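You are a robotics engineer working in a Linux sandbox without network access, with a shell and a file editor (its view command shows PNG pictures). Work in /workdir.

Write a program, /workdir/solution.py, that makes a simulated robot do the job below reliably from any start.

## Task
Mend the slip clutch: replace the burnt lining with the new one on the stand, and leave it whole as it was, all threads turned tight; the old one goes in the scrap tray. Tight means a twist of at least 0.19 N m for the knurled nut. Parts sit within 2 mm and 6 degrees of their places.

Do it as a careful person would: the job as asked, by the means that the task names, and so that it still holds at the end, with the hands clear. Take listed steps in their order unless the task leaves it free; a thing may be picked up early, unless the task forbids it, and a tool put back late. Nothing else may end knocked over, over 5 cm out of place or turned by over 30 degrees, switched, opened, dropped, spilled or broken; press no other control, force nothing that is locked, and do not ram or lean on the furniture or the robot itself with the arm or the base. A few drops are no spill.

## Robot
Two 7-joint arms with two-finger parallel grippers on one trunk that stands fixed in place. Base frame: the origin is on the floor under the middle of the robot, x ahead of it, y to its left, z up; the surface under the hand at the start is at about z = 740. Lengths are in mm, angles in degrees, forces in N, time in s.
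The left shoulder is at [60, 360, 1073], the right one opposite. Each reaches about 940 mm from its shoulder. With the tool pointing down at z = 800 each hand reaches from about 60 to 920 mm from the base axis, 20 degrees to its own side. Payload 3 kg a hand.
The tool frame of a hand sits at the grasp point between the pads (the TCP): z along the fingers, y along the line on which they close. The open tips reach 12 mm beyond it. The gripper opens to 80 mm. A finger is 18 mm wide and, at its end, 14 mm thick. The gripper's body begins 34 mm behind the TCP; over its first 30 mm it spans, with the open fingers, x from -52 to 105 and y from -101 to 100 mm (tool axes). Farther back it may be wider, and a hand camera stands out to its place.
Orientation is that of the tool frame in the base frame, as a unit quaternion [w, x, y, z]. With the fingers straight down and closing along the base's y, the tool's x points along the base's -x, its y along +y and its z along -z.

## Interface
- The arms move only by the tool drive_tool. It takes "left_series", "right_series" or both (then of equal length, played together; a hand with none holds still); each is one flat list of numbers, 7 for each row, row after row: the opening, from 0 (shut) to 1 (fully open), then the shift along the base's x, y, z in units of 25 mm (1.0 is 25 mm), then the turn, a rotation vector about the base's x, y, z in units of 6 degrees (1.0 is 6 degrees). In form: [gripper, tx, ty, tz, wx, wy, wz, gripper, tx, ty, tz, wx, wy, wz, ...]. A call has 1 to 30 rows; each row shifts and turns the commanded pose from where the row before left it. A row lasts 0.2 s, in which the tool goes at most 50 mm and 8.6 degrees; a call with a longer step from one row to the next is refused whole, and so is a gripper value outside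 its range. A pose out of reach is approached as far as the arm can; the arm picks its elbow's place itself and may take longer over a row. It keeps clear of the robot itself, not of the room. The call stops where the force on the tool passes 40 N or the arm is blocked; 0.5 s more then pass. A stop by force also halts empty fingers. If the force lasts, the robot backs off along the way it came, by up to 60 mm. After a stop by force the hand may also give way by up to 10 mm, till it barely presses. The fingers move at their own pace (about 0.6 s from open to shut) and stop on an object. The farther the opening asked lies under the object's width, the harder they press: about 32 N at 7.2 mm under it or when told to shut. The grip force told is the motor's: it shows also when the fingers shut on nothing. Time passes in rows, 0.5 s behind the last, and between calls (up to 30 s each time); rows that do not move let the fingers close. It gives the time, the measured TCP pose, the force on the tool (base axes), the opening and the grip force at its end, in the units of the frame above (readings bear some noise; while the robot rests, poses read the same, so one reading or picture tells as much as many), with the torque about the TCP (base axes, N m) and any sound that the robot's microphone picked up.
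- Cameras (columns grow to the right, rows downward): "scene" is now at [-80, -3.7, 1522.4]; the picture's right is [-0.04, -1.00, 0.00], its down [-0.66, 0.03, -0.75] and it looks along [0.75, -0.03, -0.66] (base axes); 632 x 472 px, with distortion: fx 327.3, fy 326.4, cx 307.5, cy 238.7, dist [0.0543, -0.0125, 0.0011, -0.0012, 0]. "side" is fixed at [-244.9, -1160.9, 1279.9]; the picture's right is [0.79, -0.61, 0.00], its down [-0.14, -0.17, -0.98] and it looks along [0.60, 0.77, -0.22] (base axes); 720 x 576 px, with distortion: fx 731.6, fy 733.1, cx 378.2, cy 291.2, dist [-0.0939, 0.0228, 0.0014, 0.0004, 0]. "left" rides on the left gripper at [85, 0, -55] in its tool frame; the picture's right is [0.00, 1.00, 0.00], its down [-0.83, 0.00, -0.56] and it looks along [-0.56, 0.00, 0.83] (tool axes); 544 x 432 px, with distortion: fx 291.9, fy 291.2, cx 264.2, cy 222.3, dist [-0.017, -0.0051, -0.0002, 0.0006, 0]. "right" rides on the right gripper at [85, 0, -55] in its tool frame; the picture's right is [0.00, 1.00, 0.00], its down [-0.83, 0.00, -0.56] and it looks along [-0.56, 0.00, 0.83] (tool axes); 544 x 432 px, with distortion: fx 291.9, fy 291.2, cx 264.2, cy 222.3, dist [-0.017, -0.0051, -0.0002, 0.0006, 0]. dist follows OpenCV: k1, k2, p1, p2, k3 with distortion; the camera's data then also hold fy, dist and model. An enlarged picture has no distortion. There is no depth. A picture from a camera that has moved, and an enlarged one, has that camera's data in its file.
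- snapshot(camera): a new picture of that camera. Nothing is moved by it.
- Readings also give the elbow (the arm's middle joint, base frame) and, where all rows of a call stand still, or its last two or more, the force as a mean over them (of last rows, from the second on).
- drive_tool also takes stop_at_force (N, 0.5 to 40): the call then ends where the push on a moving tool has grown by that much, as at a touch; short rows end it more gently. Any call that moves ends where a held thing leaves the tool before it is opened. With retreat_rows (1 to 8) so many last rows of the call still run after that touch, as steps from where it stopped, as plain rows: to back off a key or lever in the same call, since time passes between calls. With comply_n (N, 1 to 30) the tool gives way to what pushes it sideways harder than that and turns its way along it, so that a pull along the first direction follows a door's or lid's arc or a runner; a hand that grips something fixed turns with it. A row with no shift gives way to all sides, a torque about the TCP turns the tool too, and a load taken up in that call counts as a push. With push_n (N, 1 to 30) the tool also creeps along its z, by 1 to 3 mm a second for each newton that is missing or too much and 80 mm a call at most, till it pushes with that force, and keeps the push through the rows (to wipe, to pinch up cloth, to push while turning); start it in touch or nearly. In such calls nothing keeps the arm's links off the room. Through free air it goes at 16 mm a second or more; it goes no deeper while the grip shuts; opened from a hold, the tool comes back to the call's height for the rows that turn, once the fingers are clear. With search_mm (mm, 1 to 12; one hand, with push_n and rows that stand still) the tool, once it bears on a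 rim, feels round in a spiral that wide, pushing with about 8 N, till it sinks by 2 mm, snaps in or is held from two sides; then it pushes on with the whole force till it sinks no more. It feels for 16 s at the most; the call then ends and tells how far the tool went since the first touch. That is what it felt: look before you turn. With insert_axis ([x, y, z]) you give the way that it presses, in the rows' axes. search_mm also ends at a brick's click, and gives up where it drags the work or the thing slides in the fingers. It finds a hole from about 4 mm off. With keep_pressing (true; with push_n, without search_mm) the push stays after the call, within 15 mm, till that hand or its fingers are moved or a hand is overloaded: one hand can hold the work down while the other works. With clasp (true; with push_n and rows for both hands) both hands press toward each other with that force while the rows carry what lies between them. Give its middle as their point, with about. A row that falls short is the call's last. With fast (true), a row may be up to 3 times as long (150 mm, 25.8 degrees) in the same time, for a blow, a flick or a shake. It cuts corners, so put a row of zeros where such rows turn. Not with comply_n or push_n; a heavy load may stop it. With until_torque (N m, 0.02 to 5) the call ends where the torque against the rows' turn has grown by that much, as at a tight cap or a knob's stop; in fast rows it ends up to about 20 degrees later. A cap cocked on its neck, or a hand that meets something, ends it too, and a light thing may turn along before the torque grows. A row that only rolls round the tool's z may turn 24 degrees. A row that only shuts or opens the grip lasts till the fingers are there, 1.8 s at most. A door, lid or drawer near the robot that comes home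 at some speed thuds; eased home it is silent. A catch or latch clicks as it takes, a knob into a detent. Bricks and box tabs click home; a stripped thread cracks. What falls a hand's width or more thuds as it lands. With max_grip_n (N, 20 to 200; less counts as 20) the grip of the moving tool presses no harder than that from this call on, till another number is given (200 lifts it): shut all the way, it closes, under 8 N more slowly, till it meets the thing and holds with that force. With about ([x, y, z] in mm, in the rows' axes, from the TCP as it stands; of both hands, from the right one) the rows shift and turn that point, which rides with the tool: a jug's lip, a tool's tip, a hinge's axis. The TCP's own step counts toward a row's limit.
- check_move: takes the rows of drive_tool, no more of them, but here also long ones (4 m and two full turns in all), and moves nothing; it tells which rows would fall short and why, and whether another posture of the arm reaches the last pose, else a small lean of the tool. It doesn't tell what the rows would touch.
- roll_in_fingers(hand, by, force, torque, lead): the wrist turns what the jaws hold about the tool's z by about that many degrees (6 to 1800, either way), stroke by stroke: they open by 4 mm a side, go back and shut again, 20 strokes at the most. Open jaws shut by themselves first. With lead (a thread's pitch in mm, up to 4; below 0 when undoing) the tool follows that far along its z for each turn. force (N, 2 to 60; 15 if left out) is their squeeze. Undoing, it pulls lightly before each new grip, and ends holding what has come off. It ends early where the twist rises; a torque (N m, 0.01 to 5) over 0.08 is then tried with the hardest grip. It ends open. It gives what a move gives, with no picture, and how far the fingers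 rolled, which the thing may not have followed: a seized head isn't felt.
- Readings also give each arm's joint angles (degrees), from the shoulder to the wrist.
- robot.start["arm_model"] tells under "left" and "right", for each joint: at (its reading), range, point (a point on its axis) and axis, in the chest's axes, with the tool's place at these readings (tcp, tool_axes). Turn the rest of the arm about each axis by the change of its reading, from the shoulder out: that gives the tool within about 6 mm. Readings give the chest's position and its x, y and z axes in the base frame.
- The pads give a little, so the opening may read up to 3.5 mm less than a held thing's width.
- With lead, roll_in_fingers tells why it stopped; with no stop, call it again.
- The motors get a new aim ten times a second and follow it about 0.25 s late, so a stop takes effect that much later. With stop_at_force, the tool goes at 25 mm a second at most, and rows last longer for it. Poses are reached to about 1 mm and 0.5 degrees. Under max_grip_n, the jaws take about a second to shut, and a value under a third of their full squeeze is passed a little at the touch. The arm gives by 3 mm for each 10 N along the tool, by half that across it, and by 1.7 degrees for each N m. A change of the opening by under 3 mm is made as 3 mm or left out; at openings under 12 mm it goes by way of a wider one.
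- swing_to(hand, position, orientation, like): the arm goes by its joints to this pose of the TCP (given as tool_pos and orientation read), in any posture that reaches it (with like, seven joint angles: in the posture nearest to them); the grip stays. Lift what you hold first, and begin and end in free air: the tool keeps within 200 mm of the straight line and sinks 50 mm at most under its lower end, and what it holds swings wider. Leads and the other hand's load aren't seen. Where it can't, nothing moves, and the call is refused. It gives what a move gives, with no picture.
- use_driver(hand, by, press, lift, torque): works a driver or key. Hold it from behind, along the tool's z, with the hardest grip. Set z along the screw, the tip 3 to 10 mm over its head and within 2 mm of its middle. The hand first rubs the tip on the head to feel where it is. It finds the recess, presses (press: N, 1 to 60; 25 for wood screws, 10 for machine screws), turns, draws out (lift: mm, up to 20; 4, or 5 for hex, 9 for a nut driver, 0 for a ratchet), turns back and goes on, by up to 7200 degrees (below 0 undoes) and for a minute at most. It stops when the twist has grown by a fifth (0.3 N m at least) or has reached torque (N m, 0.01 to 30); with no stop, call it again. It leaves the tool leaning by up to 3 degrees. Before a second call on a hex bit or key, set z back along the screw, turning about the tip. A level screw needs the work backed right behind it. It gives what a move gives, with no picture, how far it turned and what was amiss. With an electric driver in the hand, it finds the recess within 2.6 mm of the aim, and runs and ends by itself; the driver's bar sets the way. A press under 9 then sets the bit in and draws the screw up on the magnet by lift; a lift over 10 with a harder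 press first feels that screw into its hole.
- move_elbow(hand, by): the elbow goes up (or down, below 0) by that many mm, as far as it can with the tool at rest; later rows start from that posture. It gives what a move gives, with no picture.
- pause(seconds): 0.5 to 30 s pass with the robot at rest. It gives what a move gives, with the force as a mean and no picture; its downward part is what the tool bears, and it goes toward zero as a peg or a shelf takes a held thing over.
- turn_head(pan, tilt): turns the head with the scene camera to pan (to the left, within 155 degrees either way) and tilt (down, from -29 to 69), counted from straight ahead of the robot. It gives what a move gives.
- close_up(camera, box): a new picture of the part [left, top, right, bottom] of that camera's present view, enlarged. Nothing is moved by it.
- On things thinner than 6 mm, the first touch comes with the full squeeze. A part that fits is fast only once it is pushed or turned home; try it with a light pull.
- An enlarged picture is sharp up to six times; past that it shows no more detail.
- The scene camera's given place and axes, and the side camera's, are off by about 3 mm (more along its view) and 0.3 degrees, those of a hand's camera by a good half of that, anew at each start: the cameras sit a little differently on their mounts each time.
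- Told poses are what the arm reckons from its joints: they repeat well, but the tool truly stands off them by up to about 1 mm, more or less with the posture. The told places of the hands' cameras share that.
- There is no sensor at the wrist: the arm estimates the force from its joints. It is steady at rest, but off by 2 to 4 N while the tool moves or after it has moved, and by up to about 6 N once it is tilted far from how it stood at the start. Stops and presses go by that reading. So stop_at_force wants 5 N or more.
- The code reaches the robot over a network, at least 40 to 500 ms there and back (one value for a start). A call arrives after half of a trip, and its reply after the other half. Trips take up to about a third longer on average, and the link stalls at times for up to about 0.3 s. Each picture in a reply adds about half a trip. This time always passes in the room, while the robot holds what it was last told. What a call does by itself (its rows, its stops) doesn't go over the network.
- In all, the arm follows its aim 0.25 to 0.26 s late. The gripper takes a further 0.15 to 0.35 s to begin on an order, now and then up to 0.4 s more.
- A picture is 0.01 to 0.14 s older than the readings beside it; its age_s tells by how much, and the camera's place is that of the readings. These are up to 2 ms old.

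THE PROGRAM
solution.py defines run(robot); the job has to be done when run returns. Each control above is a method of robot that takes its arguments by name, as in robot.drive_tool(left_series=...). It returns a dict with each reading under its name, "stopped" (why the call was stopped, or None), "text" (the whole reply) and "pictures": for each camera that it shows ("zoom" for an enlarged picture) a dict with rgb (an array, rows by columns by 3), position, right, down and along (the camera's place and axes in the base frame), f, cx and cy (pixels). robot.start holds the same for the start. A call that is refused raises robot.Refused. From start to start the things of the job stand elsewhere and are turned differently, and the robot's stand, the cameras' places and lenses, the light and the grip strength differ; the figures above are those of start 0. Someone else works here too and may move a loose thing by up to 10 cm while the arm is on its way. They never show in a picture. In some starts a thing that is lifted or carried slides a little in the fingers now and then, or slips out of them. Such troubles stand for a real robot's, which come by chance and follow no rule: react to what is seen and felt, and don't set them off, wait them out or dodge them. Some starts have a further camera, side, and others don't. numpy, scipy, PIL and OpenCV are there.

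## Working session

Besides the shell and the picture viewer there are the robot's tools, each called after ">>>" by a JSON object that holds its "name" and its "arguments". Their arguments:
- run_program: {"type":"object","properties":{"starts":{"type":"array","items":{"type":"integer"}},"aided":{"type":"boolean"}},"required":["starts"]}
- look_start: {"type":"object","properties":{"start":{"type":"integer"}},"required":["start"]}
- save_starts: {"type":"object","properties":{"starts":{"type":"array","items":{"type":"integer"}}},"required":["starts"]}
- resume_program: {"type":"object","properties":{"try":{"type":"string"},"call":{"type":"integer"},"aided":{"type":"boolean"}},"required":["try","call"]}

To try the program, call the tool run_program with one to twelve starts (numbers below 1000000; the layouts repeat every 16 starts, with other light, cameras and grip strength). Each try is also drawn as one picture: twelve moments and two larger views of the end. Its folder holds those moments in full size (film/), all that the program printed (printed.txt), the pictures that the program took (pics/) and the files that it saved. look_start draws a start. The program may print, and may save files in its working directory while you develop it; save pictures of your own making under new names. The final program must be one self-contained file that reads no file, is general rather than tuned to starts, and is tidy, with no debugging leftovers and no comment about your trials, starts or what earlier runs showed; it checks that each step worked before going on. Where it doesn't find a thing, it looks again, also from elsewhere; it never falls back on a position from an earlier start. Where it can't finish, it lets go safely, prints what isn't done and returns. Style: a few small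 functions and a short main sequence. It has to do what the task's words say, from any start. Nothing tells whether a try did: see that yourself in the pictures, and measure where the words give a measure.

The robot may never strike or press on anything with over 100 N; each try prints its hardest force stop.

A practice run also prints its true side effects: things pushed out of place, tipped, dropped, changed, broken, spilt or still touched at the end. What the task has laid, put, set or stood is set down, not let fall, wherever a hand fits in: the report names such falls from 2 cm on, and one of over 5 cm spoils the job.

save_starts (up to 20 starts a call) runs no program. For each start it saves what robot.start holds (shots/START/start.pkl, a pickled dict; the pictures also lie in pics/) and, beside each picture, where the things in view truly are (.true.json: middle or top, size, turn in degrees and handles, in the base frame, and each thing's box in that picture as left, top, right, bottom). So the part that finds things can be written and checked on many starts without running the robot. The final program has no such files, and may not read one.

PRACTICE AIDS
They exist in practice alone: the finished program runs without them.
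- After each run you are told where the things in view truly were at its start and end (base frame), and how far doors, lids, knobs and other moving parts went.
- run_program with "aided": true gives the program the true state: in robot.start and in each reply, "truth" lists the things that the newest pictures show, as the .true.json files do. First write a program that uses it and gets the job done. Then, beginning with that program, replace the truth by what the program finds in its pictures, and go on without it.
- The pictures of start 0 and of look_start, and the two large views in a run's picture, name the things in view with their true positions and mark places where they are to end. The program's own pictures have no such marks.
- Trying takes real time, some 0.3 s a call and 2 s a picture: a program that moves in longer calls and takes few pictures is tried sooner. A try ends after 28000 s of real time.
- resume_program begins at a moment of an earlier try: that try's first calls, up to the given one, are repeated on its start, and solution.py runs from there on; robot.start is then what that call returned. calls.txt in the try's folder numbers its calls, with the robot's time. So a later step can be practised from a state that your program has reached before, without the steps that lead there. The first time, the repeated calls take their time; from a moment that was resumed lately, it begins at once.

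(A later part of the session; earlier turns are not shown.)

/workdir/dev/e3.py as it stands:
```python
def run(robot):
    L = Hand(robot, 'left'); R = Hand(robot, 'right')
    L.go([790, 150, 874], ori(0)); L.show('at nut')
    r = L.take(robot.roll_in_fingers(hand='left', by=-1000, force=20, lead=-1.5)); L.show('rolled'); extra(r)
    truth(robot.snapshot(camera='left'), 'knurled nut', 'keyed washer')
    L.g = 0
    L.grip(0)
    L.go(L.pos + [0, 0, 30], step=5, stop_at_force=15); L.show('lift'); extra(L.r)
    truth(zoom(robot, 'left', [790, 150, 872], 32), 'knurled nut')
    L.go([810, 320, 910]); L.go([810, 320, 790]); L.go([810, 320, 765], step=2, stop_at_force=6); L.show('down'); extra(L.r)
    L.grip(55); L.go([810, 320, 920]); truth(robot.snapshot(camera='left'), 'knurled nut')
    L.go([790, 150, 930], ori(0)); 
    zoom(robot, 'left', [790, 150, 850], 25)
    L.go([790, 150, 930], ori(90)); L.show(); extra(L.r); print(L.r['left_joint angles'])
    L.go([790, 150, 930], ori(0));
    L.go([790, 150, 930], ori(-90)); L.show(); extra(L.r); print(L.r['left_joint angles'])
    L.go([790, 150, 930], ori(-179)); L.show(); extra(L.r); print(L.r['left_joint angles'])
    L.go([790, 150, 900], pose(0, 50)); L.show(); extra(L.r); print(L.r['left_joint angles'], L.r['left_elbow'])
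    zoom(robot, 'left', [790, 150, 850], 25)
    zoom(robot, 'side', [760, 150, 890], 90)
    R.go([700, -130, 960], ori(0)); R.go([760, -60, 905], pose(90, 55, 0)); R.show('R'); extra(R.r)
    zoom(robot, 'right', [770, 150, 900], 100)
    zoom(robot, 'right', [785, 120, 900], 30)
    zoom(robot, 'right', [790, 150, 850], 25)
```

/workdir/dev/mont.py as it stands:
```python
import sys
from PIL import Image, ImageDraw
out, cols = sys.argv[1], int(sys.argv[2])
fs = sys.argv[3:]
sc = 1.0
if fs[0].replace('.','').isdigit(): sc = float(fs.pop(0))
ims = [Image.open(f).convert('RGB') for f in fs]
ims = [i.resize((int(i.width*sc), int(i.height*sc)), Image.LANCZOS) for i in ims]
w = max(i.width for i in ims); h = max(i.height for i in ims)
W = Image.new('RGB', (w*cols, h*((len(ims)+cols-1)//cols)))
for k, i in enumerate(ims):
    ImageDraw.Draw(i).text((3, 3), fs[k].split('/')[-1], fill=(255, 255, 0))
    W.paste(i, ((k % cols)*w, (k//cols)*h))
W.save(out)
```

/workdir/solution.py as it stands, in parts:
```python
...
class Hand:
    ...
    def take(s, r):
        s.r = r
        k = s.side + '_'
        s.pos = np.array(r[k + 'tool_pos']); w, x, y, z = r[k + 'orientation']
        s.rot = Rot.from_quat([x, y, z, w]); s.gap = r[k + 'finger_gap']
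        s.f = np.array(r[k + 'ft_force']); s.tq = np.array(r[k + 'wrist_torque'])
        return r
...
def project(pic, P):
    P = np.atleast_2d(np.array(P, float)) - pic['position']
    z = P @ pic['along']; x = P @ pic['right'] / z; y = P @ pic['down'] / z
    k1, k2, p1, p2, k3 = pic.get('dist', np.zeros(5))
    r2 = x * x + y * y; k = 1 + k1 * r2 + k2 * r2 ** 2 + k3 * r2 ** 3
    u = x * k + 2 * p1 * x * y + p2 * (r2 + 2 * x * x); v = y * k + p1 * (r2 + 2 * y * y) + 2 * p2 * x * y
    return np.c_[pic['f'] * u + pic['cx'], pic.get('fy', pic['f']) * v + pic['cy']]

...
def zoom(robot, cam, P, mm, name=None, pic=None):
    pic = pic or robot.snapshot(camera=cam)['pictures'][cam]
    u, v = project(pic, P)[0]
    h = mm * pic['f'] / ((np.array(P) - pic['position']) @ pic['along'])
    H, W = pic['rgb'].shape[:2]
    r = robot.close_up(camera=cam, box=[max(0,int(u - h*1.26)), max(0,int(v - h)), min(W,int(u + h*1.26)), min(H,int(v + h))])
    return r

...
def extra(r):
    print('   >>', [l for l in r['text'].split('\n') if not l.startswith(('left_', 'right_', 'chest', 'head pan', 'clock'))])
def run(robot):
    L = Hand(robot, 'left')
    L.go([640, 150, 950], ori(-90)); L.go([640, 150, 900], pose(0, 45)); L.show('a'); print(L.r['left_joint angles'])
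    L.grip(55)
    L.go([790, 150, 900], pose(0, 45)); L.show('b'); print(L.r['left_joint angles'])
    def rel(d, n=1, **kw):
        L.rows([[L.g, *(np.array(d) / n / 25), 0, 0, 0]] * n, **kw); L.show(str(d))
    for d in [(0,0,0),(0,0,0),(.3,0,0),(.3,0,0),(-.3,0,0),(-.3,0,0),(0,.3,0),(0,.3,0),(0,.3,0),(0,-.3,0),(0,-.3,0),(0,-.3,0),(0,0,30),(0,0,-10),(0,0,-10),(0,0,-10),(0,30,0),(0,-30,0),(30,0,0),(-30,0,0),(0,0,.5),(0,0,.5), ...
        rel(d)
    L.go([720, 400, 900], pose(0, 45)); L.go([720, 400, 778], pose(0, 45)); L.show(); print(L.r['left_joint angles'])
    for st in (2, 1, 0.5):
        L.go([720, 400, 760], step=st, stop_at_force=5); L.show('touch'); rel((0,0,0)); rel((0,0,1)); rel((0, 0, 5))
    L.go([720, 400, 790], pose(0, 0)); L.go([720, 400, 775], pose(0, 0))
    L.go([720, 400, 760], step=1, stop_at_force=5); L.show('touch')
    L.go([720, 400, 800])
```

```bash
cd /workdir; cut -c1-150 runs/005_start0/printed.txt | sed 's/ tq \[[^]]*\]//; s/gap [0-9. ]*//'
```

```text
a t 6.3 pos [639.9 149.2 900.2] e [-6.0000e-02  4.4670e+01  1.7985e+02] f [-1.2  0.8  0. ] None
[23.5, 21.7, -7.3, 120.0, -115.5, 10.6, -50.3]
b t 9.2 pos [789.5 150.9 899.8] e [-6.0000e-02  4.4770e+01  1.7985e+02] f [-2.2  1.5 -1.2] None
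[16.5, 40.4, -6.0, 94.8, -79.3, 5.5, -89.7]
(0, 0, 0) t 10.1 pos [790.1 150.8 900.1] e [-6.0000e-02  4.5030e+01  1.7985e+02] f [-0.8  2.2 -0.8] None
(0, 0, 0) t 11.0 pos [790.  150.8 900.2] e [-6.0000e-02  4.5030e+01  1.7985e+02] f [-0.6  1.8 -0.9] None
(0.3, 0, 0) t 11.8 pos [790.  150.8 900.2] e [-6.0000e-02  4.5030e+01  1.7985e+02] f [-0.7  2.1 -0.8] None
(0.3, 0, 0) t 12.7 pos [791.3 150.7 900.2] e [-6.0000e-02  4.5030e+01  1.7985e+02] f [-1.3  1.9 -0.9] None
(-0.3, 0, 0) t 13.6 pos [791.2 150.7 900.2] e [-6.0000e-02  4.5030e+01  1.7985e+02] f [-1.3  1.9 -1. ] None
(-0.3, 0, 0) t 14.4 pos [789.8 150.8 900.3] e [-6.0000e-02  4.5030e+01  1.7985e+02] f [-1.7  1.9 -0.5] None
(0, 0.3, 0) t 15.3 pos [789.8 150.8 900.3] e [-6.0000e-02  4.5030e+01  1.7985e+02] f [-1.6  1.7 -0.7] None
(0, 0.3, 0) t 16.2 pos [789.8 150.8 900.3] e [-6.0000e-02  4.5030e+01  1.7985e+02] f [-1.6  1.9 -0.7] None
(0, 0.3, 0) t 17.0 pos [790.  151.7 900. ] e [-6.0000e-02  4.5030e+01  1.7985e+02] f [-1.6  1.7  0.1] None
(0, -0.3, 0) t 17.9 pos [790.2 150.6 900.4] e [-6.0000e-02  4.5030e+01  1.7985e+02] f [-1.5  1.2 -0.3] None
(0, -0.3, 0) t 18.8 pos [790.2 150.7 900.2] e [-6.0000e-02  4.5030e+01  1.7985e+02] f [-1.3  1.1 -0.6] None
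(0, -0.3, 0) t 19.7 pos [790.2 150.7 900.3] e [-6.0000e-02  4.5030e+01  1.7985e+02] f [-1.6  1.3 -0.4] None
(0, 0, 30) t 20.7 pos [790.1 151.3 930. ] e [-6.0000e-02  4.4920e+01  1.7985e+02] f [-0.8  2.1 -1.1] None
(0, 0, -10) t 21.5 pos [790.1 150.7 920.8] e [-6.0000e-02  4.5130e+01  1.7985e+02] f [-0.6  1.5 -0.5] None
(0, 0, -10) t 22.4 pos [790.  150.8 910.4] e [9.0000e-02 4.5130e+01 1.7991e+02] f [-1.5  1.8  0. ] None
(0, 0, -10) t 23.3 pos [790.3 150.9 900.7] e [-6.0000e-02  4.5130e+01  1.7985e+02] f [-0.6  1.7 -0.6] None
(0, 30, 0) t 24.3 pos [790.5 180.9 900. ] e [-6.0000e-02  4.5130e+01  1.7985e+02] f [-1.4  1.6 -0.5] None
(0, -30, 0) t 25.9 pos [790.8 150.8 900.1] e [-6.0000e-02  4.5030e+01  1.7985e+02] f [-0.7  2.  -1.4] None
(30, 0, 0) t 27.5 pos [820.1 150.4 901.2] e [-6.0000e-02  4.5030e+01  1.7985e+02] f [-0.8  2.1 -0.2] None
(-30, 0, 0) t 28.4 pos [791.  150.8 899.9] e [   0.     45.03 -180.  ] f [-1.2  1.8 -0.5] None
(0, 0, 0.5) t 29.2 pos [790.6 150.  900.4] e [-6.0000e-02  4.5030e+01  1.7985e+02] f [-1.4  0.8 -0.6] None
(0, 0, 0.5) t 30.1 pos [790.7 150.1 901.5] e [-6.0000e-02  4.5030e+01  1.7985e+02] f [-1.2  1.  -0.4] None
(0, 0, -0.5) t 31.0 pos [790.7 150.  901.5] e [-6.0000e-02  4.5030e+01  1.7985e+02] f [-1.1  1.4 -0.4] None
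(0, 0, -0.5) t 31.9 pos [790.7 150.1 900.8] e [-6.0000e-02  4.5030e+01  1.7985e+02] f [-1.1  0.4 -0.3] None
 t 35.7 pos [720.5 399.4 778. ] e [-3.0000e-02  4.5180e+01 -1.7976e+02] f [-1.6  2.5 -0.8] None
[-35.7, 49.9, 29.5, 101.6, -154.0, 12.1, -51.7]
touch t 37.8 pos [719.9 399.4 770.3] e [ 4.0000e-02  4.5180e+01 -1.7961e+02] f [-1.4  1.4  0.3] stopped in row 7 (
(0, 0, 0) t 38.6 pos [719.9 399.4 770.3] e [ 4.0000e-02  4.5180e+01 -1.7961e+02] f [-1.7  1.5  0.3] None
(0, 0, 1) t 39.5 pos [720.  399.3 771.4] e [ 4.0000e-02  4.5180e+01 -1.7961e+02] f [-0.5  1.7 -0.4] None
(0, 0, 5) t 40.4 pos [720.  399.3 776.5] e [-1.1000e-01  4.5180e+01 -1.7967e+02] f [-0.2  2.  -1.3] None
touch t 42.9 pos [719.9 399.4 770.2] e [ 4.0000e-02  4.5180e+01 -1.7961e+02] f [-1.4  0.8 -0.2] stopped in row 9 (
(0, 0, 0) t 43.8 pos [720.  399.3 770.2] e [ 4.0000e-02  4.5180e+01 -1.7961e+02] f [-1.5  0.7 -0.3] None
(0, 0, 1) t 44.6 pos [719.8 399.1 771.3] e [ 4.0000e-02  4.5180e+01 -1.7961e+02] f [-0.7  1.1 -1.4] None
(0, 0, 5) t 45.5 pos [719.8 399.1 776.3] e [-1.1000e-01  4.5180e+01 -1.7967e+02] f [-1.2  2.1 -1.3] None
touch t 49.6 pos [719.8 399.3 770.2] e [ 4.0000e-02  4.5180e+01 -1.7961e+02] f [-1.   1.6  0. ] stopped in row 17 
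(0, 0, 0) t 50.5 pos [719.9 399.2 770.2] e [ 4.0000e-02  4.5180e+01 -1.7961e+02] f [-1.   1.6 -0.2] None
(0, 0, 1) t 51.4 pos [720.  399.2 771.3] e [ 4.0000e-02  4.5180e+01 -1.7961e+02] f [-1.   2.4 -1. ] None
(0, 0, 5) t 52.3 pos [719.7 399.3 776.3] e [-1.1000e-01  4.5180e+01 -1.7967e+02] f [-0.5  1.8 -1. ] None
touch t 58.7 pos [719.9 400.2 767.6] e [   0.    0. -180.] f [0.  0.1 0.4] stopped in row 11 (left hand): the forc
```

```bash
cd /workdir && cat > dev/aided.py <<'E'
import numpy as np, cv2, json
from scipy.spatial.transform import Rotation as Rot
np.set_printoptions(precision=2, suppress=True, linewidth=200)
LOG = open('log.txt', 'w')
def log(*a): print(*a, file=LOG, flush=True)
UP = np.array([0, 0, 1.0])
DOWN = Rot.from_quat([0, 1, 0, 0])
def pose(az=0.0, tilt=0.0, roll=180.0):
    return Rot.from_euler('z', az, degrees=True) * Rot.from_euler('y', -tilt, degrees=True) * DOWN * Rot.from_euler('z', roll, degrees=True)
def tip(R):
    tilt = np.degrees(np.arccos(np.clip(-R.apply(UP)[2], -1, 1)))
    return R.apply([-9 + 9 * (1 - min(tilt, 45) / 45) ** 2, 0, 12])

class Arm:
    def __init__(s, robot, side):
        s.robot, s.side = robot, side
        s.take(robot.start); s.sync(); s.open = s.gap
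    def sync(s): s.p, s.R = s.pos.copy(), s.rot
    def take(s, r):
        s.r = r; k = s.side + '_'
        s.pos = np.array(r[k + 'tool_pos']); w, x, y, z = r[k + 'orientation']
        s.rot = Rot.from_quat([x, y, z, w]); s.gap = r[k + 'finger_gap']
        s.f = np.array(r[k + 'ft_force']); s.tq = np.array(r[k + 'wrist_torque'])
        ex = [l for l in r['text'].split('\n') if not l.startswith(('left_', 'right_', 'chest', 'head pan', 'clock', 'left joints', 'right joints')) and 'as much as was asked' not in l]
        if ex: log('   >>', r['clock'], ex)
        return r
    def show(s, tag=''):
        e = (s.rot * DOWN.inv()).as_euler('xyz', degrees=True)
        log(tag, s.side[0], 't', s.r['clock'], 'tip', s.pos + tip(s.rot), 'e', e, 'gap', s.gap, 'f', s.f, 'STOP' if s.r['stopped'] else '', np.round(s.r[s.side + '_joint angles']).astype(int))
    def rows(s, rows, **kw):
        return s.take(s.robot.drive_tool(**{s.side + '_series': [float(v) for r in rows for v in [s.open / 80, *r]]}, **kw))
    def go(s, p=None, R=None, step=35, turn=8, still=0, w=None, **kw):
        p = s.p if p is None else np.array(p, float); R = s.R if R is None else R
        d = p - s.p
        if w is None: w = (R * s.R.inv()).as_rotvec(degrees=True)
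        n = int(max(1, np.ceil(np.linalg.norm(d) / step), np.ceil(np.linalg.norm(w) / turn)))
        rows = [[*(d / n / 25), *(w / n / 6)]] * n + [[0] * 6] * still
        for i in range(0, len(rows), 30):
            r = s.rows(rows[i:i + 30], **kw)
            if r['stopped']: break
        if r['stopped'] and d @ d > 0: p = s.p + d * ((s.pos - s.p) @ d) / (d @ d)
        s.p, s.R = p, R
        if np.linalg.norm(s.pos - p) > 2.5 or (s.rot * R.inv()).magnitude() > 0.03:
            log('   resync', s.pos - p); s.sync()
        return r['stopped']
    def tipto(s, p, R=None, **kw):
        R = s.R if R is None else R
        return s.go(np.array(p, float) - tip(R), R, **kw)
    def level(s, z, **kw):
        return s.go([s.p[0], s.p[1], z - tip(s.R)[2]], **kw)
    def grip(s, mm, **kw):
        s.open = mm
        return s.rows([[0] * 6] * 2, **kw)
    def spin(s, R):
        s.rows([[0] * 6])
        hi, lo = s.r[s.side + " joints allow a turn about the tool's z of"]
        x = (s.R.inv() * R).apply([1, 0, 0]); a = np.degrees(np.arctan2(x[1], x[0]))
        a = min((a - 360, a, a + 360), key=lambda v: abs(v - (hi + lo) / 2))
        w = s.R.apply(UP) * a
        s.go(R=Rot.from_rotvec(w, degrees=True) * s.R, w=w, turn=20)

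def project(pic, P):
    P = np.atleast_2d(np.array(P, float)) - pic['position']
    z = P @ pic['along']; x = P @ pic['right'] / z; y = P @ pic['down'] / z
    k1, k2, p1, p2, k3 = pic.get('dist', np.zeros(5))
    r2 = x * x + y * y; k = 1 + k1 * r2 + k2 * r2 ** 2 + k3 * r2 ** 3
    u = x * k + 2 * p1 * x * y + p2 * (r2 + 2 * x * x); v = y * k + p1 * (r2 + 2 * y * y) + 2 * p2 * x * y
    return np.c_[pic['f'] * u + pic['cx'], pic.get('fy', pic['f']) * v + pic['cy']]

def look(A, P, name, tag, mm=36):
    r = A.robot.snapshot(camera=A.side); pic = r['pictures'][A.side]
    u, v = project(pic, P)[0]
    h = mm * pic['f'] / ((np.array(P) - pic['position']) @ pic['along'])
    H, W = pic['rgb'].shape[:2]
    A.robot.close_up(camera=A.side, box=[max(0, int(u - h * 1.26)), max(0, int(v - h)), min(W, int(u + h * 1.26)), min(H, int(v + h))])
    c = [t for t in r['truth'] if t['name'] == name and 'centre' in t]
    if not c:
        log('  LOOK', tag, name, 'not seen'); return None
    t = min(c, key=lambda t: np.linalg.norm(np.array(t['centre']) - P))
    log('  LOOK', tag, name, t['centre'], t['yaw'], t['tilt'], 'rel', np.array(t['centre']) - A.pos - tip(A.rot))
    return np.array(t['centre'])

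PARTS = [('keyed washer', 39, 6, 842), ('clutch spring', 32, 24, 818), ('pressure plate', 50, 8, 810), ('lining', 47, 6, 804), ('clutch sprocket', 60, 8, 796), ('burnt lining', 47, 6, 790)]
HIGH = 878
class Lost(Exception): pass
def held(A, name, d):
    if abs(A.gap - d) > 5:
        A.show('LOST ' + name); A.robot.pause(seconds=2)
        for cam in (A.side, 'scene'):
            log([(t['name'], t.get('centre'), t['yaw'], t.get('tilt')) for t in A.robot.snapshot(camera=cam)['truth'] if t['name'] == name])
        raise Lost(name)
def pick(A, name, d, h, foot, R, feel):
    A.open = d + 10
    A.tipto([*foot[:2], HIGH], R)
    if foot[2] < 780: A.level(foot[2] + h + 25)
    c = look(A, foot + UP * h, name, 'pre')
    A.tipto([*c[:2], (A.p + tip(R))[2]])
    A.level(foot[2] + h + 3, step=20)
    if feel:
        A.level(foot[2] - 3, step=2, stop_at_force=5); A.show('felt'); A.go(A.p + UP * 0.8)
    else:
        A.level(foot[2] + (8 if h > 20 else 0), step=3, stop_at_force=6)
    A.grip(0); A.show('shut ' + name)
    A.level(HIGH, step=5 if foot[2] > 780 else 15, **({'stop_at_force': 15} if foot[2] > 780 else {})); A.show('up')
    look(A, A.pos + tip(A.rot) + UP * h, name, 'lifted'); held(A, name, d)
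def put(A, name, d, h, foot, R=None):
    A.tipto([*foot[:2], HIGH], R); held(A, name, d); A.level(foot[2] + 16, step=25); held(A, name, d)
    A.level(foot[2] - 4, step=2.5, stop_at_force=5); A.show('put')
    A.grip(d + 10); A.level(foot[2] + h + 25); look(A, foot + UP * h, name, 'put'); A.level(HIGH)
def mount(A, name, d, h, foot):
    A.tipto([*foot[:2], HIGH], still=2); held(A, name, d)
    c = look(A, A.pos + tip(A.rot) + UP * h, name, 'over')
    A.go(A.p + [*(foot - c)[:2], 0]); A.show('aligned')
    A.level(foot[2] - 4, step=2.7, stop_at_force=7); A.show('seated')
    look(A, A.pos + tip(A.rot) + UP * h, name, 'seated')
    A.grip(d + 10); A.level(HIGH, step=15); look(A, foot + UP * h, name, 'mounted')

def run(robot):
    try: job(robot)
    except Lost as e: print('lost', e)
def job(robot):
    L, Rt = Arm(robot, 'left'), Arm(robot, 'right')
    T = robot.start['truth']
    C = np.array([t['centre'] for t in T if t['name'] == 'knurled nut'][0]) * [1, 1, 0]
    S = np.array(min([t['centre'] for t in T if t['name'] == 'lining'], key=lambda c: c[2])) - UP * 3
    slots = [C + [-30 + a, 230 + b, 755] for a in (48, -45) for b in (75, 0, -75)]
    spot = np.array([650, C[1] - 50, 740.]); tray = C + [-110, -260, 744]
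    L.open = 50; L.tipto(C + UP * 900, pose(0, 0, 0)); look(L, C + UP * 865, 'knurled nut', 'pre'); L.level(855, step=10)
    for i in range(3):
        r = L.take(robot.roll_in_fingers(hand='left', by=-1800, force=25, torque=0.6, lead=-1.5)); L.sync(); L.show('rolled')
        if r['stopped'] and 'come off' in r['stopped']: break
        L.open = 50; L.go([*C[:2], L.p[2]], pose(0, 0, 0))
    L.grip(0); L.level(HIGH + 5, step=5); L.spin(pose(0, 0, 180)); L.go(R=pose(0, 0, 180)); look(L, L.pos, 'knurled nut', 'lifted')
    put(L, 'knurled nut', 37, 16, slots[0])
    K = pose(0, 45)
    for (name, d, h, z), slot in zip(PARTS, slots[1:] + [spot]):
        pick(L, name, d, h, C + UP * z, K, name == 'lining'); put(L, name, d, h, slot)
    L.tipto([700, C[1] + 300, 900])
    Rt.go([620, -200, 950]); Rt.spin(pose(20, 0))
    pick(Rt, 'burnt lining', 47, 6, spot, pose(0, 0), True); put(Rt, 'burnt lining', 47, 6, tray)
    v = S[:2] - [60, -360]; az = np.degrees(np.arctan2(v[1], v[0])); tilt = np.clip((np.hypot(*v) - 780) / 2.6, 0, 42)
    log('stand', S, az, tilt)
    pick(Rt, 'lining', 47, 6, S, pose(az, tilt), False); put(Rt, 'lining', 47, 6, spot)
    Rt.tipto([620, -300, 950], pose(0, 0))
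    for (name, d, h, z), slot in list(zip(PARTS, slots[1:] + [spot]))[::-1]:
        name = name.replace('burnt ', '')
        pick(L, name, d, h, slot, K, h < 20); mount(L, name, d, h, C + UP * z)
    L.tipto([*slots[0][:2], HIGH], pose(0, 0))
    pick(L, 'knurled nut', 37, 10, slots[0] + UP * 5, pose(0, 0), False)
    L.level(HIGH + 5); L.spin(pose(0, 0, 0)); L.tipto(C + UP * (HIGH), pose(0, 0, 0), still=2)
    c = look(L, L.pos - UP * 10, 'knurled nut', 'over'); L.go(L.p + [*(C - c)[:2], 0])
    L.level(855, step=2, stop_at_force=6); L.show('nut on'); look(L, L.pos, 'knurled nut', 'on')
    for i in range(4):
        r = L.take(robot.roll_in_fingers(hand='left', by=1800, force=20, torque=0.3, lead=1.5)); L.sync(); L.show('rolled')
        look(L, L.pos, 'knurled nut', 'rolled')
        if r['stopped']: break
        L.open = 50; L.go([*C[:2], L.p[2]], pose(0, 0, 0))
    L.grip(60); L.level(950)
E
cp dev/aided.py solution.py
```

```text
(no output)
```

>>> {"name": "run_program", "arguments": {"starts": [0], "aided": true}}

```text
start 0: the program ran to its end; ended at 474 s after 216 calls; force stops 0; side effects: none; picture: runs/006_start0/film.png
truly, at the start (base frame, mm): lining middle [803.0, 31.0, 769.0], turned -83.0 degrees; clutch sprocket middle [790.0, 150.0, 800.0], turned -90.0 degrees; lining middle [790.0, 150.0, 807.0], turned -90.0 degrees; pressure plate middle [790.0, 150.0, 814.0], turned -90.0 degrees; clutch spring middle [790.0, 150.0, 830.0], turned -90.0 degrees; keyed washer middle [790.0, 150.0, 845.0], turned -90.0 degrees; knurled nut middle [790.0, 150.0, 857.0], turned -90.0 degrees; burnt lining middle [790.0, 150.0, 793.0], turned -90.0 degrees; scrap tray top [680.0, -110.0, 744.0], turned -90.0 degrees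; scrap tray middle [680.0, -110.0, 760.0], turned -90.0 degrees
truly, at the end (base frame, mm): lining middle [791.0, 150.0, 846.0], turned -85.0 degrees; clutch sprocket middle [715.0, 306.0, 759.0], turned -90.0 degrees; lining middle [716.0, 381.0, 758.0], turned -90.0 degrees; pressure plate middle [716.0, 455.0, 759.0], turned -90.0 degrees; clutch spring middle [808.0, 306.0, 767.0], turned -90.0 degrees; keyed washer middle [808.0, 381.0, 758.0], turned -90.0 degrees; knurled nut middle [808.0, 456.0, 763.0], turned 0.0 degrees; burnt lining middle [681.0, -112.0, 747.0], turned -90.0 degrees; scrap tray top [680.0, -110.0, 744.0], turned -90.0 degrees; ribbed board middle [760.0, 380.0, 747.0], turned -90.0 degrees; scrap tray middle [680.0, -110.0, 760.0], turned -90.0 degrees; stand middle [803.0, 31.0, 757.0], turned -83.0 degrees; slip clutch leaflet middle [1053.0, 39.0, 873.0], turned -85.0 degrees
lost clutch sprocket
```

```bash
cd /workdir; cut -c1-190 runs/006_start0/log.txt | sed 's/  */ /g'
```

```text
 LOOK pre knurled nut [790.0, 150.0, 857.0] -90.0 0 rel [ 0.38 0.3 -42.8 ]
 >> 71.3 ['fingers rolled: -810.0', 'strokes: 6']
rolled l t 71.3 tip [789.78 149.48 859.1 ] e [ 0.08 0.41 90.16] gap 56.8 f [-0.6 0. -0.6] [ 24 52 -12 69 12 60 101]
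 >> 139.9 ['fingers rolled: -810.0', 'strokes: 6']
rolled l t 139.9 tip [789.85 149.49 863.3 ] e [ 0.24 0.24 90.41] gap 57.1 f [-0.3 0.4 0.3] [ 25 52 -13 68 12 61 101]
 >> 210.4 ['fingers rolled: -810.0', 'strokes: 6']
rolled l t 210.4 tip [789.73 149.81 867.2 ] e [ 0.32 0.16 90. ] gap 56.8 f [-0.7 0.1 -0.4] [ 25 52 -14 68 12 61 100]
 LOOK lifted knurled nut [790.0, 150.0, 883.0] 0.0 0 rel [ 0.55 0.48 -0.3 ]
put l t 228.0 tip [807.95 455.02 763. ] e [ -0.11 0.23 180. ] gap 37.1 f [-0.7 -0.1 0.9] STOP [ -24 64 25 68 -28 54 -175]
 LOOK put knurled nut [808.0, 456.0, 763.0] 0.0 0 rel [ 0.75 1.18 -32.2 ]
 LOOK pre keyed washer [790.0, 150.0, 845.0] -90.0 0 rel [ -0.92 -0.55 -32.97]
shut keyed washer l t 240.3 tip [789.97 150.08 841.36] e [ 0.09 45.18 179.91] gap 38.4 f [-0.7 1. -0.8] [ 30 48 -24 91 -80 -4 -78]
up l t 242.6 tip [790.27 149.98 877.66] e [ 0.09 45.18 179.91] gap 38.4 f [-0.1 0.4 -1.6] [ 26 42 -18 95 -74 0 -89]
 LOOK lifted keyed washer [790.0, 151.0, 882.0] -90.0 0 rel [-0.27 1.02 4.34]
put l t 249.4 tip [808.63 380.51 755.25] e [ -0.06 45.03 179.85] gap 38.4 f [-1.1 1.5 -0.3] STOP [ 18 66 -37 90 -49 -30 -109]
 LOOK put keyed washer [808.0, 381.0, 758.0] -90.0 0 rel [ -0.53 0.46 -26.75]
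 LOOK pre clutch spring [790.0, 150.0, 830.0] -90.0 0 rel [ -0.33 -0.56 -47.45]
shut clutch spring l t 262.1 tip [790.33 149.8 825.85] e [ 0. 45.03 -180. ] gap 30.9 f [-1.1 1.1 0.6] [ 38 53 -35 93 -64 -10 -87]
up l t 264.9 tip [790.33 149.8 877.75] e [ 0. 45.03 -180. ] gap 30.9 f [-1.8 1.5 -1.1] [ 31 43 -24 97 -64 -3 -96]
 LOOK lifted clutch spring [790.0, 151.0, 882.0] -90.0 0 rel [-0.33 1.2 4.25]
put l t 270.6 tip [808.33 304.93 762.75] e [ -0.15 45.03 179.94] gap 30.9 f [-2.2 1.5 1.1] STOP [ 28 66 -41 91 -48 -27 -102]
 LOOK put clutch spring [808.0, 306.0, 767.0] -90.0 0 rel [ -0.43 1.07 -36.85]
 LOOK pre pressure plate [790.0, 150.0, 814.0] -90.0 0 rel [ -0.63 -0.81 -63.25]
shut pressure plate l t 285.4 tip [789.93 149.53 809.95] e [ -0.15 45.03 179.94] gap 49.6 f [-0.3 2. -0.7] [ 39 56 -37 90 -72 -11 -76]
up l t 289.0 tip [790.43 150.33 878.35] e [ -0.15 45.03 179.94] gap 49.6 f [-1.2 1.3 -1.8] [ 29 43 -21 96 -69 -1 -92]
 LOOK lifted pressure plate [790.0, 151.0, 883.0] -90.0 0 rel [-0.43 0.67 4.65]
put l t 297.0 tip [715.83 454.21 755.35] e [ -0.06 45.03 179.85] gap 49.6 f [-0.4 2.2 0.3] STOP [ -18 50 6 118 -11 -33 -184]
 LOOK put pressure plate [716.0, 455.0, 759.0] -90.0 0 rel [ 0.67 -0.11 -29.45]
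 LOOK pre lining [790.0, 150.0, 807.0] -90.0 0 rel [ -0.03 -1.31 -71.15]
felt l t 311.1 tip [790.13 149.31 804.25] e [ -0.06 45.03 179.85] gap 56.8 f [-0.8 1.8 -0.6] STOP [ 39 55 -21 99 26 -13 -174]
shut lining l t 313.9 tip [790.23 149.61 805.45] e [ -0.06 45.03 179.85] gap 46.2 f [ 0. 1.2 -1.5] [ 39 55 -21 99 26 -13 -174]
up l t 317.6 tip [789.83 149.91 878.05] e [ -0.06 45.03 179.85] gap 46.2 f [-0.9 0.9 -2.7] [ 43 46 -26 104 24 -8 -174]
 LOOK lifted lining [790.0, 151.0, 880.0] -90.0 0 rel [0.17 1.09 1.95]
 >> 321.9 ['left hand out of reach, approached as far as the arm can: row 5 (row 5: joint 6 at its end (1 is at the shoulder); short by 4.0 mm and 0.0 degrees)']
 resync [0.72 0.5 4.15]
 >> 323.4 ['left hand out of reach, approached as far as the arm can: row 4 (row 4: joint 6 at its end (1 is at the shoulder); short by 3.0 mm and 0.0 degrees)']
 resync [ 0.8 -0.4 17.96]
put l t 323.4 tip [716.41 380.13 768.94] e [ -0.15 44.56 179.94] gap 46.2 f [-1. 1.2 -1. ] [ -8 47 7 121 2 -33 -188]
 LOOK put lining [716.0, 381.0, 758.0] -90.0 0 rel [ -0.31 0.57 -28.74]
 LOOK pre clutch sprocket [790.0, 150.0, 800.0] -90.0 0 rel [ -0.66 -0.45 -78.34]
shut clutch sprocket l t 336.0 tip [790.1 149.45 796.55] e [ 0.24 44.92 179.97] gap 59.5 f [-1.5 0. 0.5] [ 38 56 -20 99 23 -13 -172]
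up l t 340.1 tip [789.8 149.63 877.45] e [ 0.33 44.92 179.89] gap 59.5 f [-1. 1.7 -2. ] [ 42 46 -26 104 20 -8 -171]
 LOOK lifted clutch sprocket [790.0, 151.0, 881.0] -90.0 0 rel [0.2 1.37 3.55]
 >> 345.4 ['left hand out of reach, approached as far as the arm can: row 4 (row 4: joint 6 at its end (1 is at the shoulder); short by 5.0 mm and 0.0 degrees)']
 resync [ 0.32 -0.2 14.35]
put l t 345.4 tip [715.3 304.75 765.35] e [ 0.24 44.92 179.97] gap 59.5 f [-0.1 1.9 -2.7] [ 19 49 -15 121 -4 -33 -163]
 LOOK put clutch sprocket [715.0, 306.0, 759.0] -90.0 0 rel [ -0.5 1.05 -28.95]
 LOOK pre burnt lining [790.0, 150.0, 793.0] -90.0 0 rel [ 0.44 0.18 -85.74]
shut burnt lining l t 357.5 tip [790.23 149.49 790.35] e [ 0.06 45.03 -179.85] gap 46.2 f [-0.2 2.2 2. ] [ 40 57 -26 100 4 -14 -151]
up l t 361.7 tip [789.93 149.79 878.05] e [ 0.06 45.03 -179.85] gap 46.2 f [-0.3 1.7 -1.3] [ 42 45 -28 105 0 -8 -151]
 LOOK lifted burnt lining [790.0, 151.0, 881.0] -90.0 0 rel [0.07 1.21 2.95]
put l t 368.3 tip [650.33 99.99 740.15] e [ 0.06 45.03 -179.85] gap 46.2 f [-0.5 1. -0.9] STOP [ 63 58 -34 120 12 -25 -141]
 LOOK put burnt lining [650.0, 100.0, 743.0] -90.0 0 rel [ -0.33 0.61 -27.95]
 LOOK pre burnt lining [650.0, 100.0, 743.0] -90.0 0 rel [ 0.58 0.35 -29. ]
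felt r t 389.0 tip [649.75 99.02 741. ] e [ -0.11 0. -179.77] gap 57.1 f [-1.2 0.7 0.4] STOP [ 24 64 21 69 -24 51 -131]
shut burnt lining r t 391.9 tip [649.65 99.22 741.9 ] e [ -0.11 0. -179.77] gap 45.9 f [-1.5 0.8 -0.2] [ 24 64 21 70 -24 51 -131]
up r t 394.6 tip [649.95 98.72 877.6 ] e [ -0.11 0. -179.89] gap 45.9 f [-0.5 2. -1. ] [ 21 50 24 73 -21 61 -132]
 LOOK lifted burnt lining [651.0, 99.0, 879.0] -90.0 0 rel [1.05 0.28 1.4 ]
put r t 401.2 tip [ 680.41 -110.35 745.9 ] e [ 0.23 -0. -179.89] gap 45.9 f [-0.5 1.6 0. ] STOP [ 4 50 20 96 -25 39 -143]
 LOOK put burnt lining [681.0, -112.0, 747.0] -90.0 0 rel [ 1.15 -0.88 -28.1 ]
stand [803. 31. 766.] 27.755362269698495 22.923498368911797
 LOOK pre lining [803.0, 31.0, 769.0] -83.0 0 rel [ 0.12 1.18 -27.79]
shut lining r t 414.5 tip [802.98 29.72 765.59] e [ 0.17 22.88 -152.35] gap 46.6 f [0.3 0.3 0.3] [ 14 73 23 56 -34 33 -165]
up r t 416.8 tip [802.48 30.02 877.49] e [ 0.17 22.88 -152.35] gap 46.6 f [ 0.3 1.2 -1.2] [ 11 60 26 64 -33 39 -165]
 LOOK lifted lining [803.0, 30.0, 881.0] -83.0 0 rel [ 0.52 -0.02 3.51]
put r t 423.2 tip [649.68 99.13 741.47] e [ 0.09 23.04 -152.34] gap 46.6 f [0.1 0.9 0.8] STOP [ 24 57 14 88 -45 17 -137]
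 LOOK put lining [651.0, 99.0, 743.0] -83.0 0 rel [ 1.53 0.14 -27.67]
 LOOK pre lining [651.0, 99.0, 743.0] -83.0 0 rel [ 1.77 -1.49 -27.25]
felt l t 439.3 tip [650.63 99.49 740.15] e [ 0.06 45.03 -179.85] gap 57.1 f [-0.7 1.5 -0.2] STOP [ 63 59 -35 120 11 -25 -139]
shut lining l t 442.1 tip [650.83 99.59 741.25] e [ 0.06 45.03 -179.85] gap 46.2 f [-0.8 1. -0.4] [ 63 58 -35 120 11 -25 -139]
up l t 444.8 tip [650.73 99.69 878.05] e [ 0.06 45.03 -179.85] gap 46.2 f [ 0.6 0.7 -1.7] [ 72 39 -46 130 6 -15 -144]
 LOOK lifted lining [651.0, 100.0, 880.0] -83.0 0 rel [0.27 0.31 1.95]
 LOOK over lining [789.0, 151.0, 880.0] -83.0 0 rel [-0.33 0.21 1.65]
aligned l t 448.8 tip [790.83 149.39 877.55] e [ 0.06 45.03 -179.85] gap 46.2 f [-0.3 1.3 -1.3] [ 41 45 -29 104 -7 -8 -145]
seated l t 452.5 tip [791.03 149.69 846.75] e [ 0.06 45.03 -179.85] gap 46.2 f [-0.4 0.7 -1.3] STOP [ 41 50 -29 103 -7 -10 -143]
 LOOK seated lining [791.0, 150.0, 848.0] -85.0 14 rel [-0.03 0.31 1.25]
 LOOK mounted lining [791.0, 150.0, 846.0] -85.0 14 rel [ 0.47 0.37 -31.75]
 LOOK pre clutch sprocket [715.0, 306.0, 759.0] -90.0 0 rel [ 0.27 1.71 -30.35]
 >> 465.6 ['left hand out of reach, approached as far as the arm can: row 2 (row 2: joint 6 at its end (1 is at the shoulder); short by 4.0 mm and 0.0 degrees)']
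 resync [ 0.02 0.5 14.05]
felt l t 465.6 tip [715.03 306.52 766.05] e [ -0.09 45.03 -179.91] gap 70.4 f [ 0.2 0.7 -1.1] [ 18 49 -14 121 -2 -33 -164]
shut clutch sprocket l t 468.3 tip [715.03 306.62 767.15] e [ -0.09 45.03 -179.91] gap 0.0 f [-0.7 0.9 -1.3] [ 18 48 -14 121 -2 -33 -164]
up l t 470.6 tip [715.13 306.92 877.85] e [ -0.09 45.03 -179.91] gap 0.0 f [ 0.5 1.7 -1.6] [ 21 31 -18 128 -6 -23 -164]
 LOOK lifted clutch sprocket [715.0, 306.0, 759.0] -90.0 0 rel [ -0.13 -0.92 -118.85]
LOST clutch sprocket l t 470.6 tip [715.13 306.92 877.85] e [ -0.09 45.03 -179.91] gap 0.0 f [ 0.5 1.7 -1.6] [ 21 31 -18 128 -6 -23 -164]
[('clutch sprocket', [715.0, 306.0, 759.0], -90.0, 0)]
[('clutch sprocket', [715.0, 306.0, 759.0], -90.0, 0)]
```

```bash
cd /workdir && cat > dev/idx.py <<'E'
import sys, glob
d = sys.argv[1]
z = sorted(glob.glob(d + '/pics/*_zoom.png'), key=lambda f: int(f.split('/')[-1].split('_')[0]))
L = [l.split('[')[0].replace('LOOK', '').strip() for l in open(d + '/log.txt') if 'LOOK' in l]
print('; '.join(f.split('/')[-1][:-9] + ' ' + l for f, l in zip(z, L)))
E
python3 dev/idx.py runs/006_start0; grep -n " 44[0-9]\.\| 45[0-9]\." runs/006_start0/calls.txt | cut -d: -f2 | tr '\n' ';'; cd runs/006_start0/pics; Z=($(ls *zoom.png)); python3 /workdir/dev/mont.py /tmp/m.png 4 0.75 ${Z[4]} ${Z[5]} ${Z[7]} ${Z[8]} ${Z[10]} ${Z[11]} ${Z[16]} ${Z[17]} ${Z[18]} ${Z[29]} ${Z[30]} ${Z[31]}
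```

```text
003 pre knurled nut; 022 lifted knurled nut; 029 put knurled nut; 034 pre keyed washer; 041 lifted keyed washer; 049 put keyed washer; 053 pre clutch spring; 061 lifted clutch spring; 068 put clutch spring; 072 pre pressure plate; 080 lifted pressure plate; 088 put pressure plate; 092 pre lining; 101 lifted lining; 108 put lining; 112 pre clutch sprocket; 120 lifted clutch sprocket; 127 put clutch sprocket; 132 pre burnt lining; 139 lifted burnt lining; 147 put burnt lining; 156 pre burnt lining; 165 lifted burnt lining; 172 put burnt lining; 177 pre lining; 185 lifted lining; 192 put lining; 199 pre lining; 207 lifted lining; 210 over lining; 214 seated lining; 218 mounted lining; 223 pre clutch sprocket; 231 lifted clutch sprocket
186 440.1 s drive_tool;187 442.1 s drive_tool;188 444.8 s drive_tool;189 445.0 s snapshot;190 445.2 s close_up;191 447.4 s drive_tool;192 447.6 s snapshot;193 447.8 s close_up;194 448.8 s drive_tool;195 452.5 s drive_tool;196 452.7 s snapshot;197 452.9 s close_up;198 454.2 s drive_tool;199 455.5 s drive_tool;200 455.7 s snapshot;201 456.0 s close_up;202 458.5 s drive_tool;203 459.8 s drive_tool;
```

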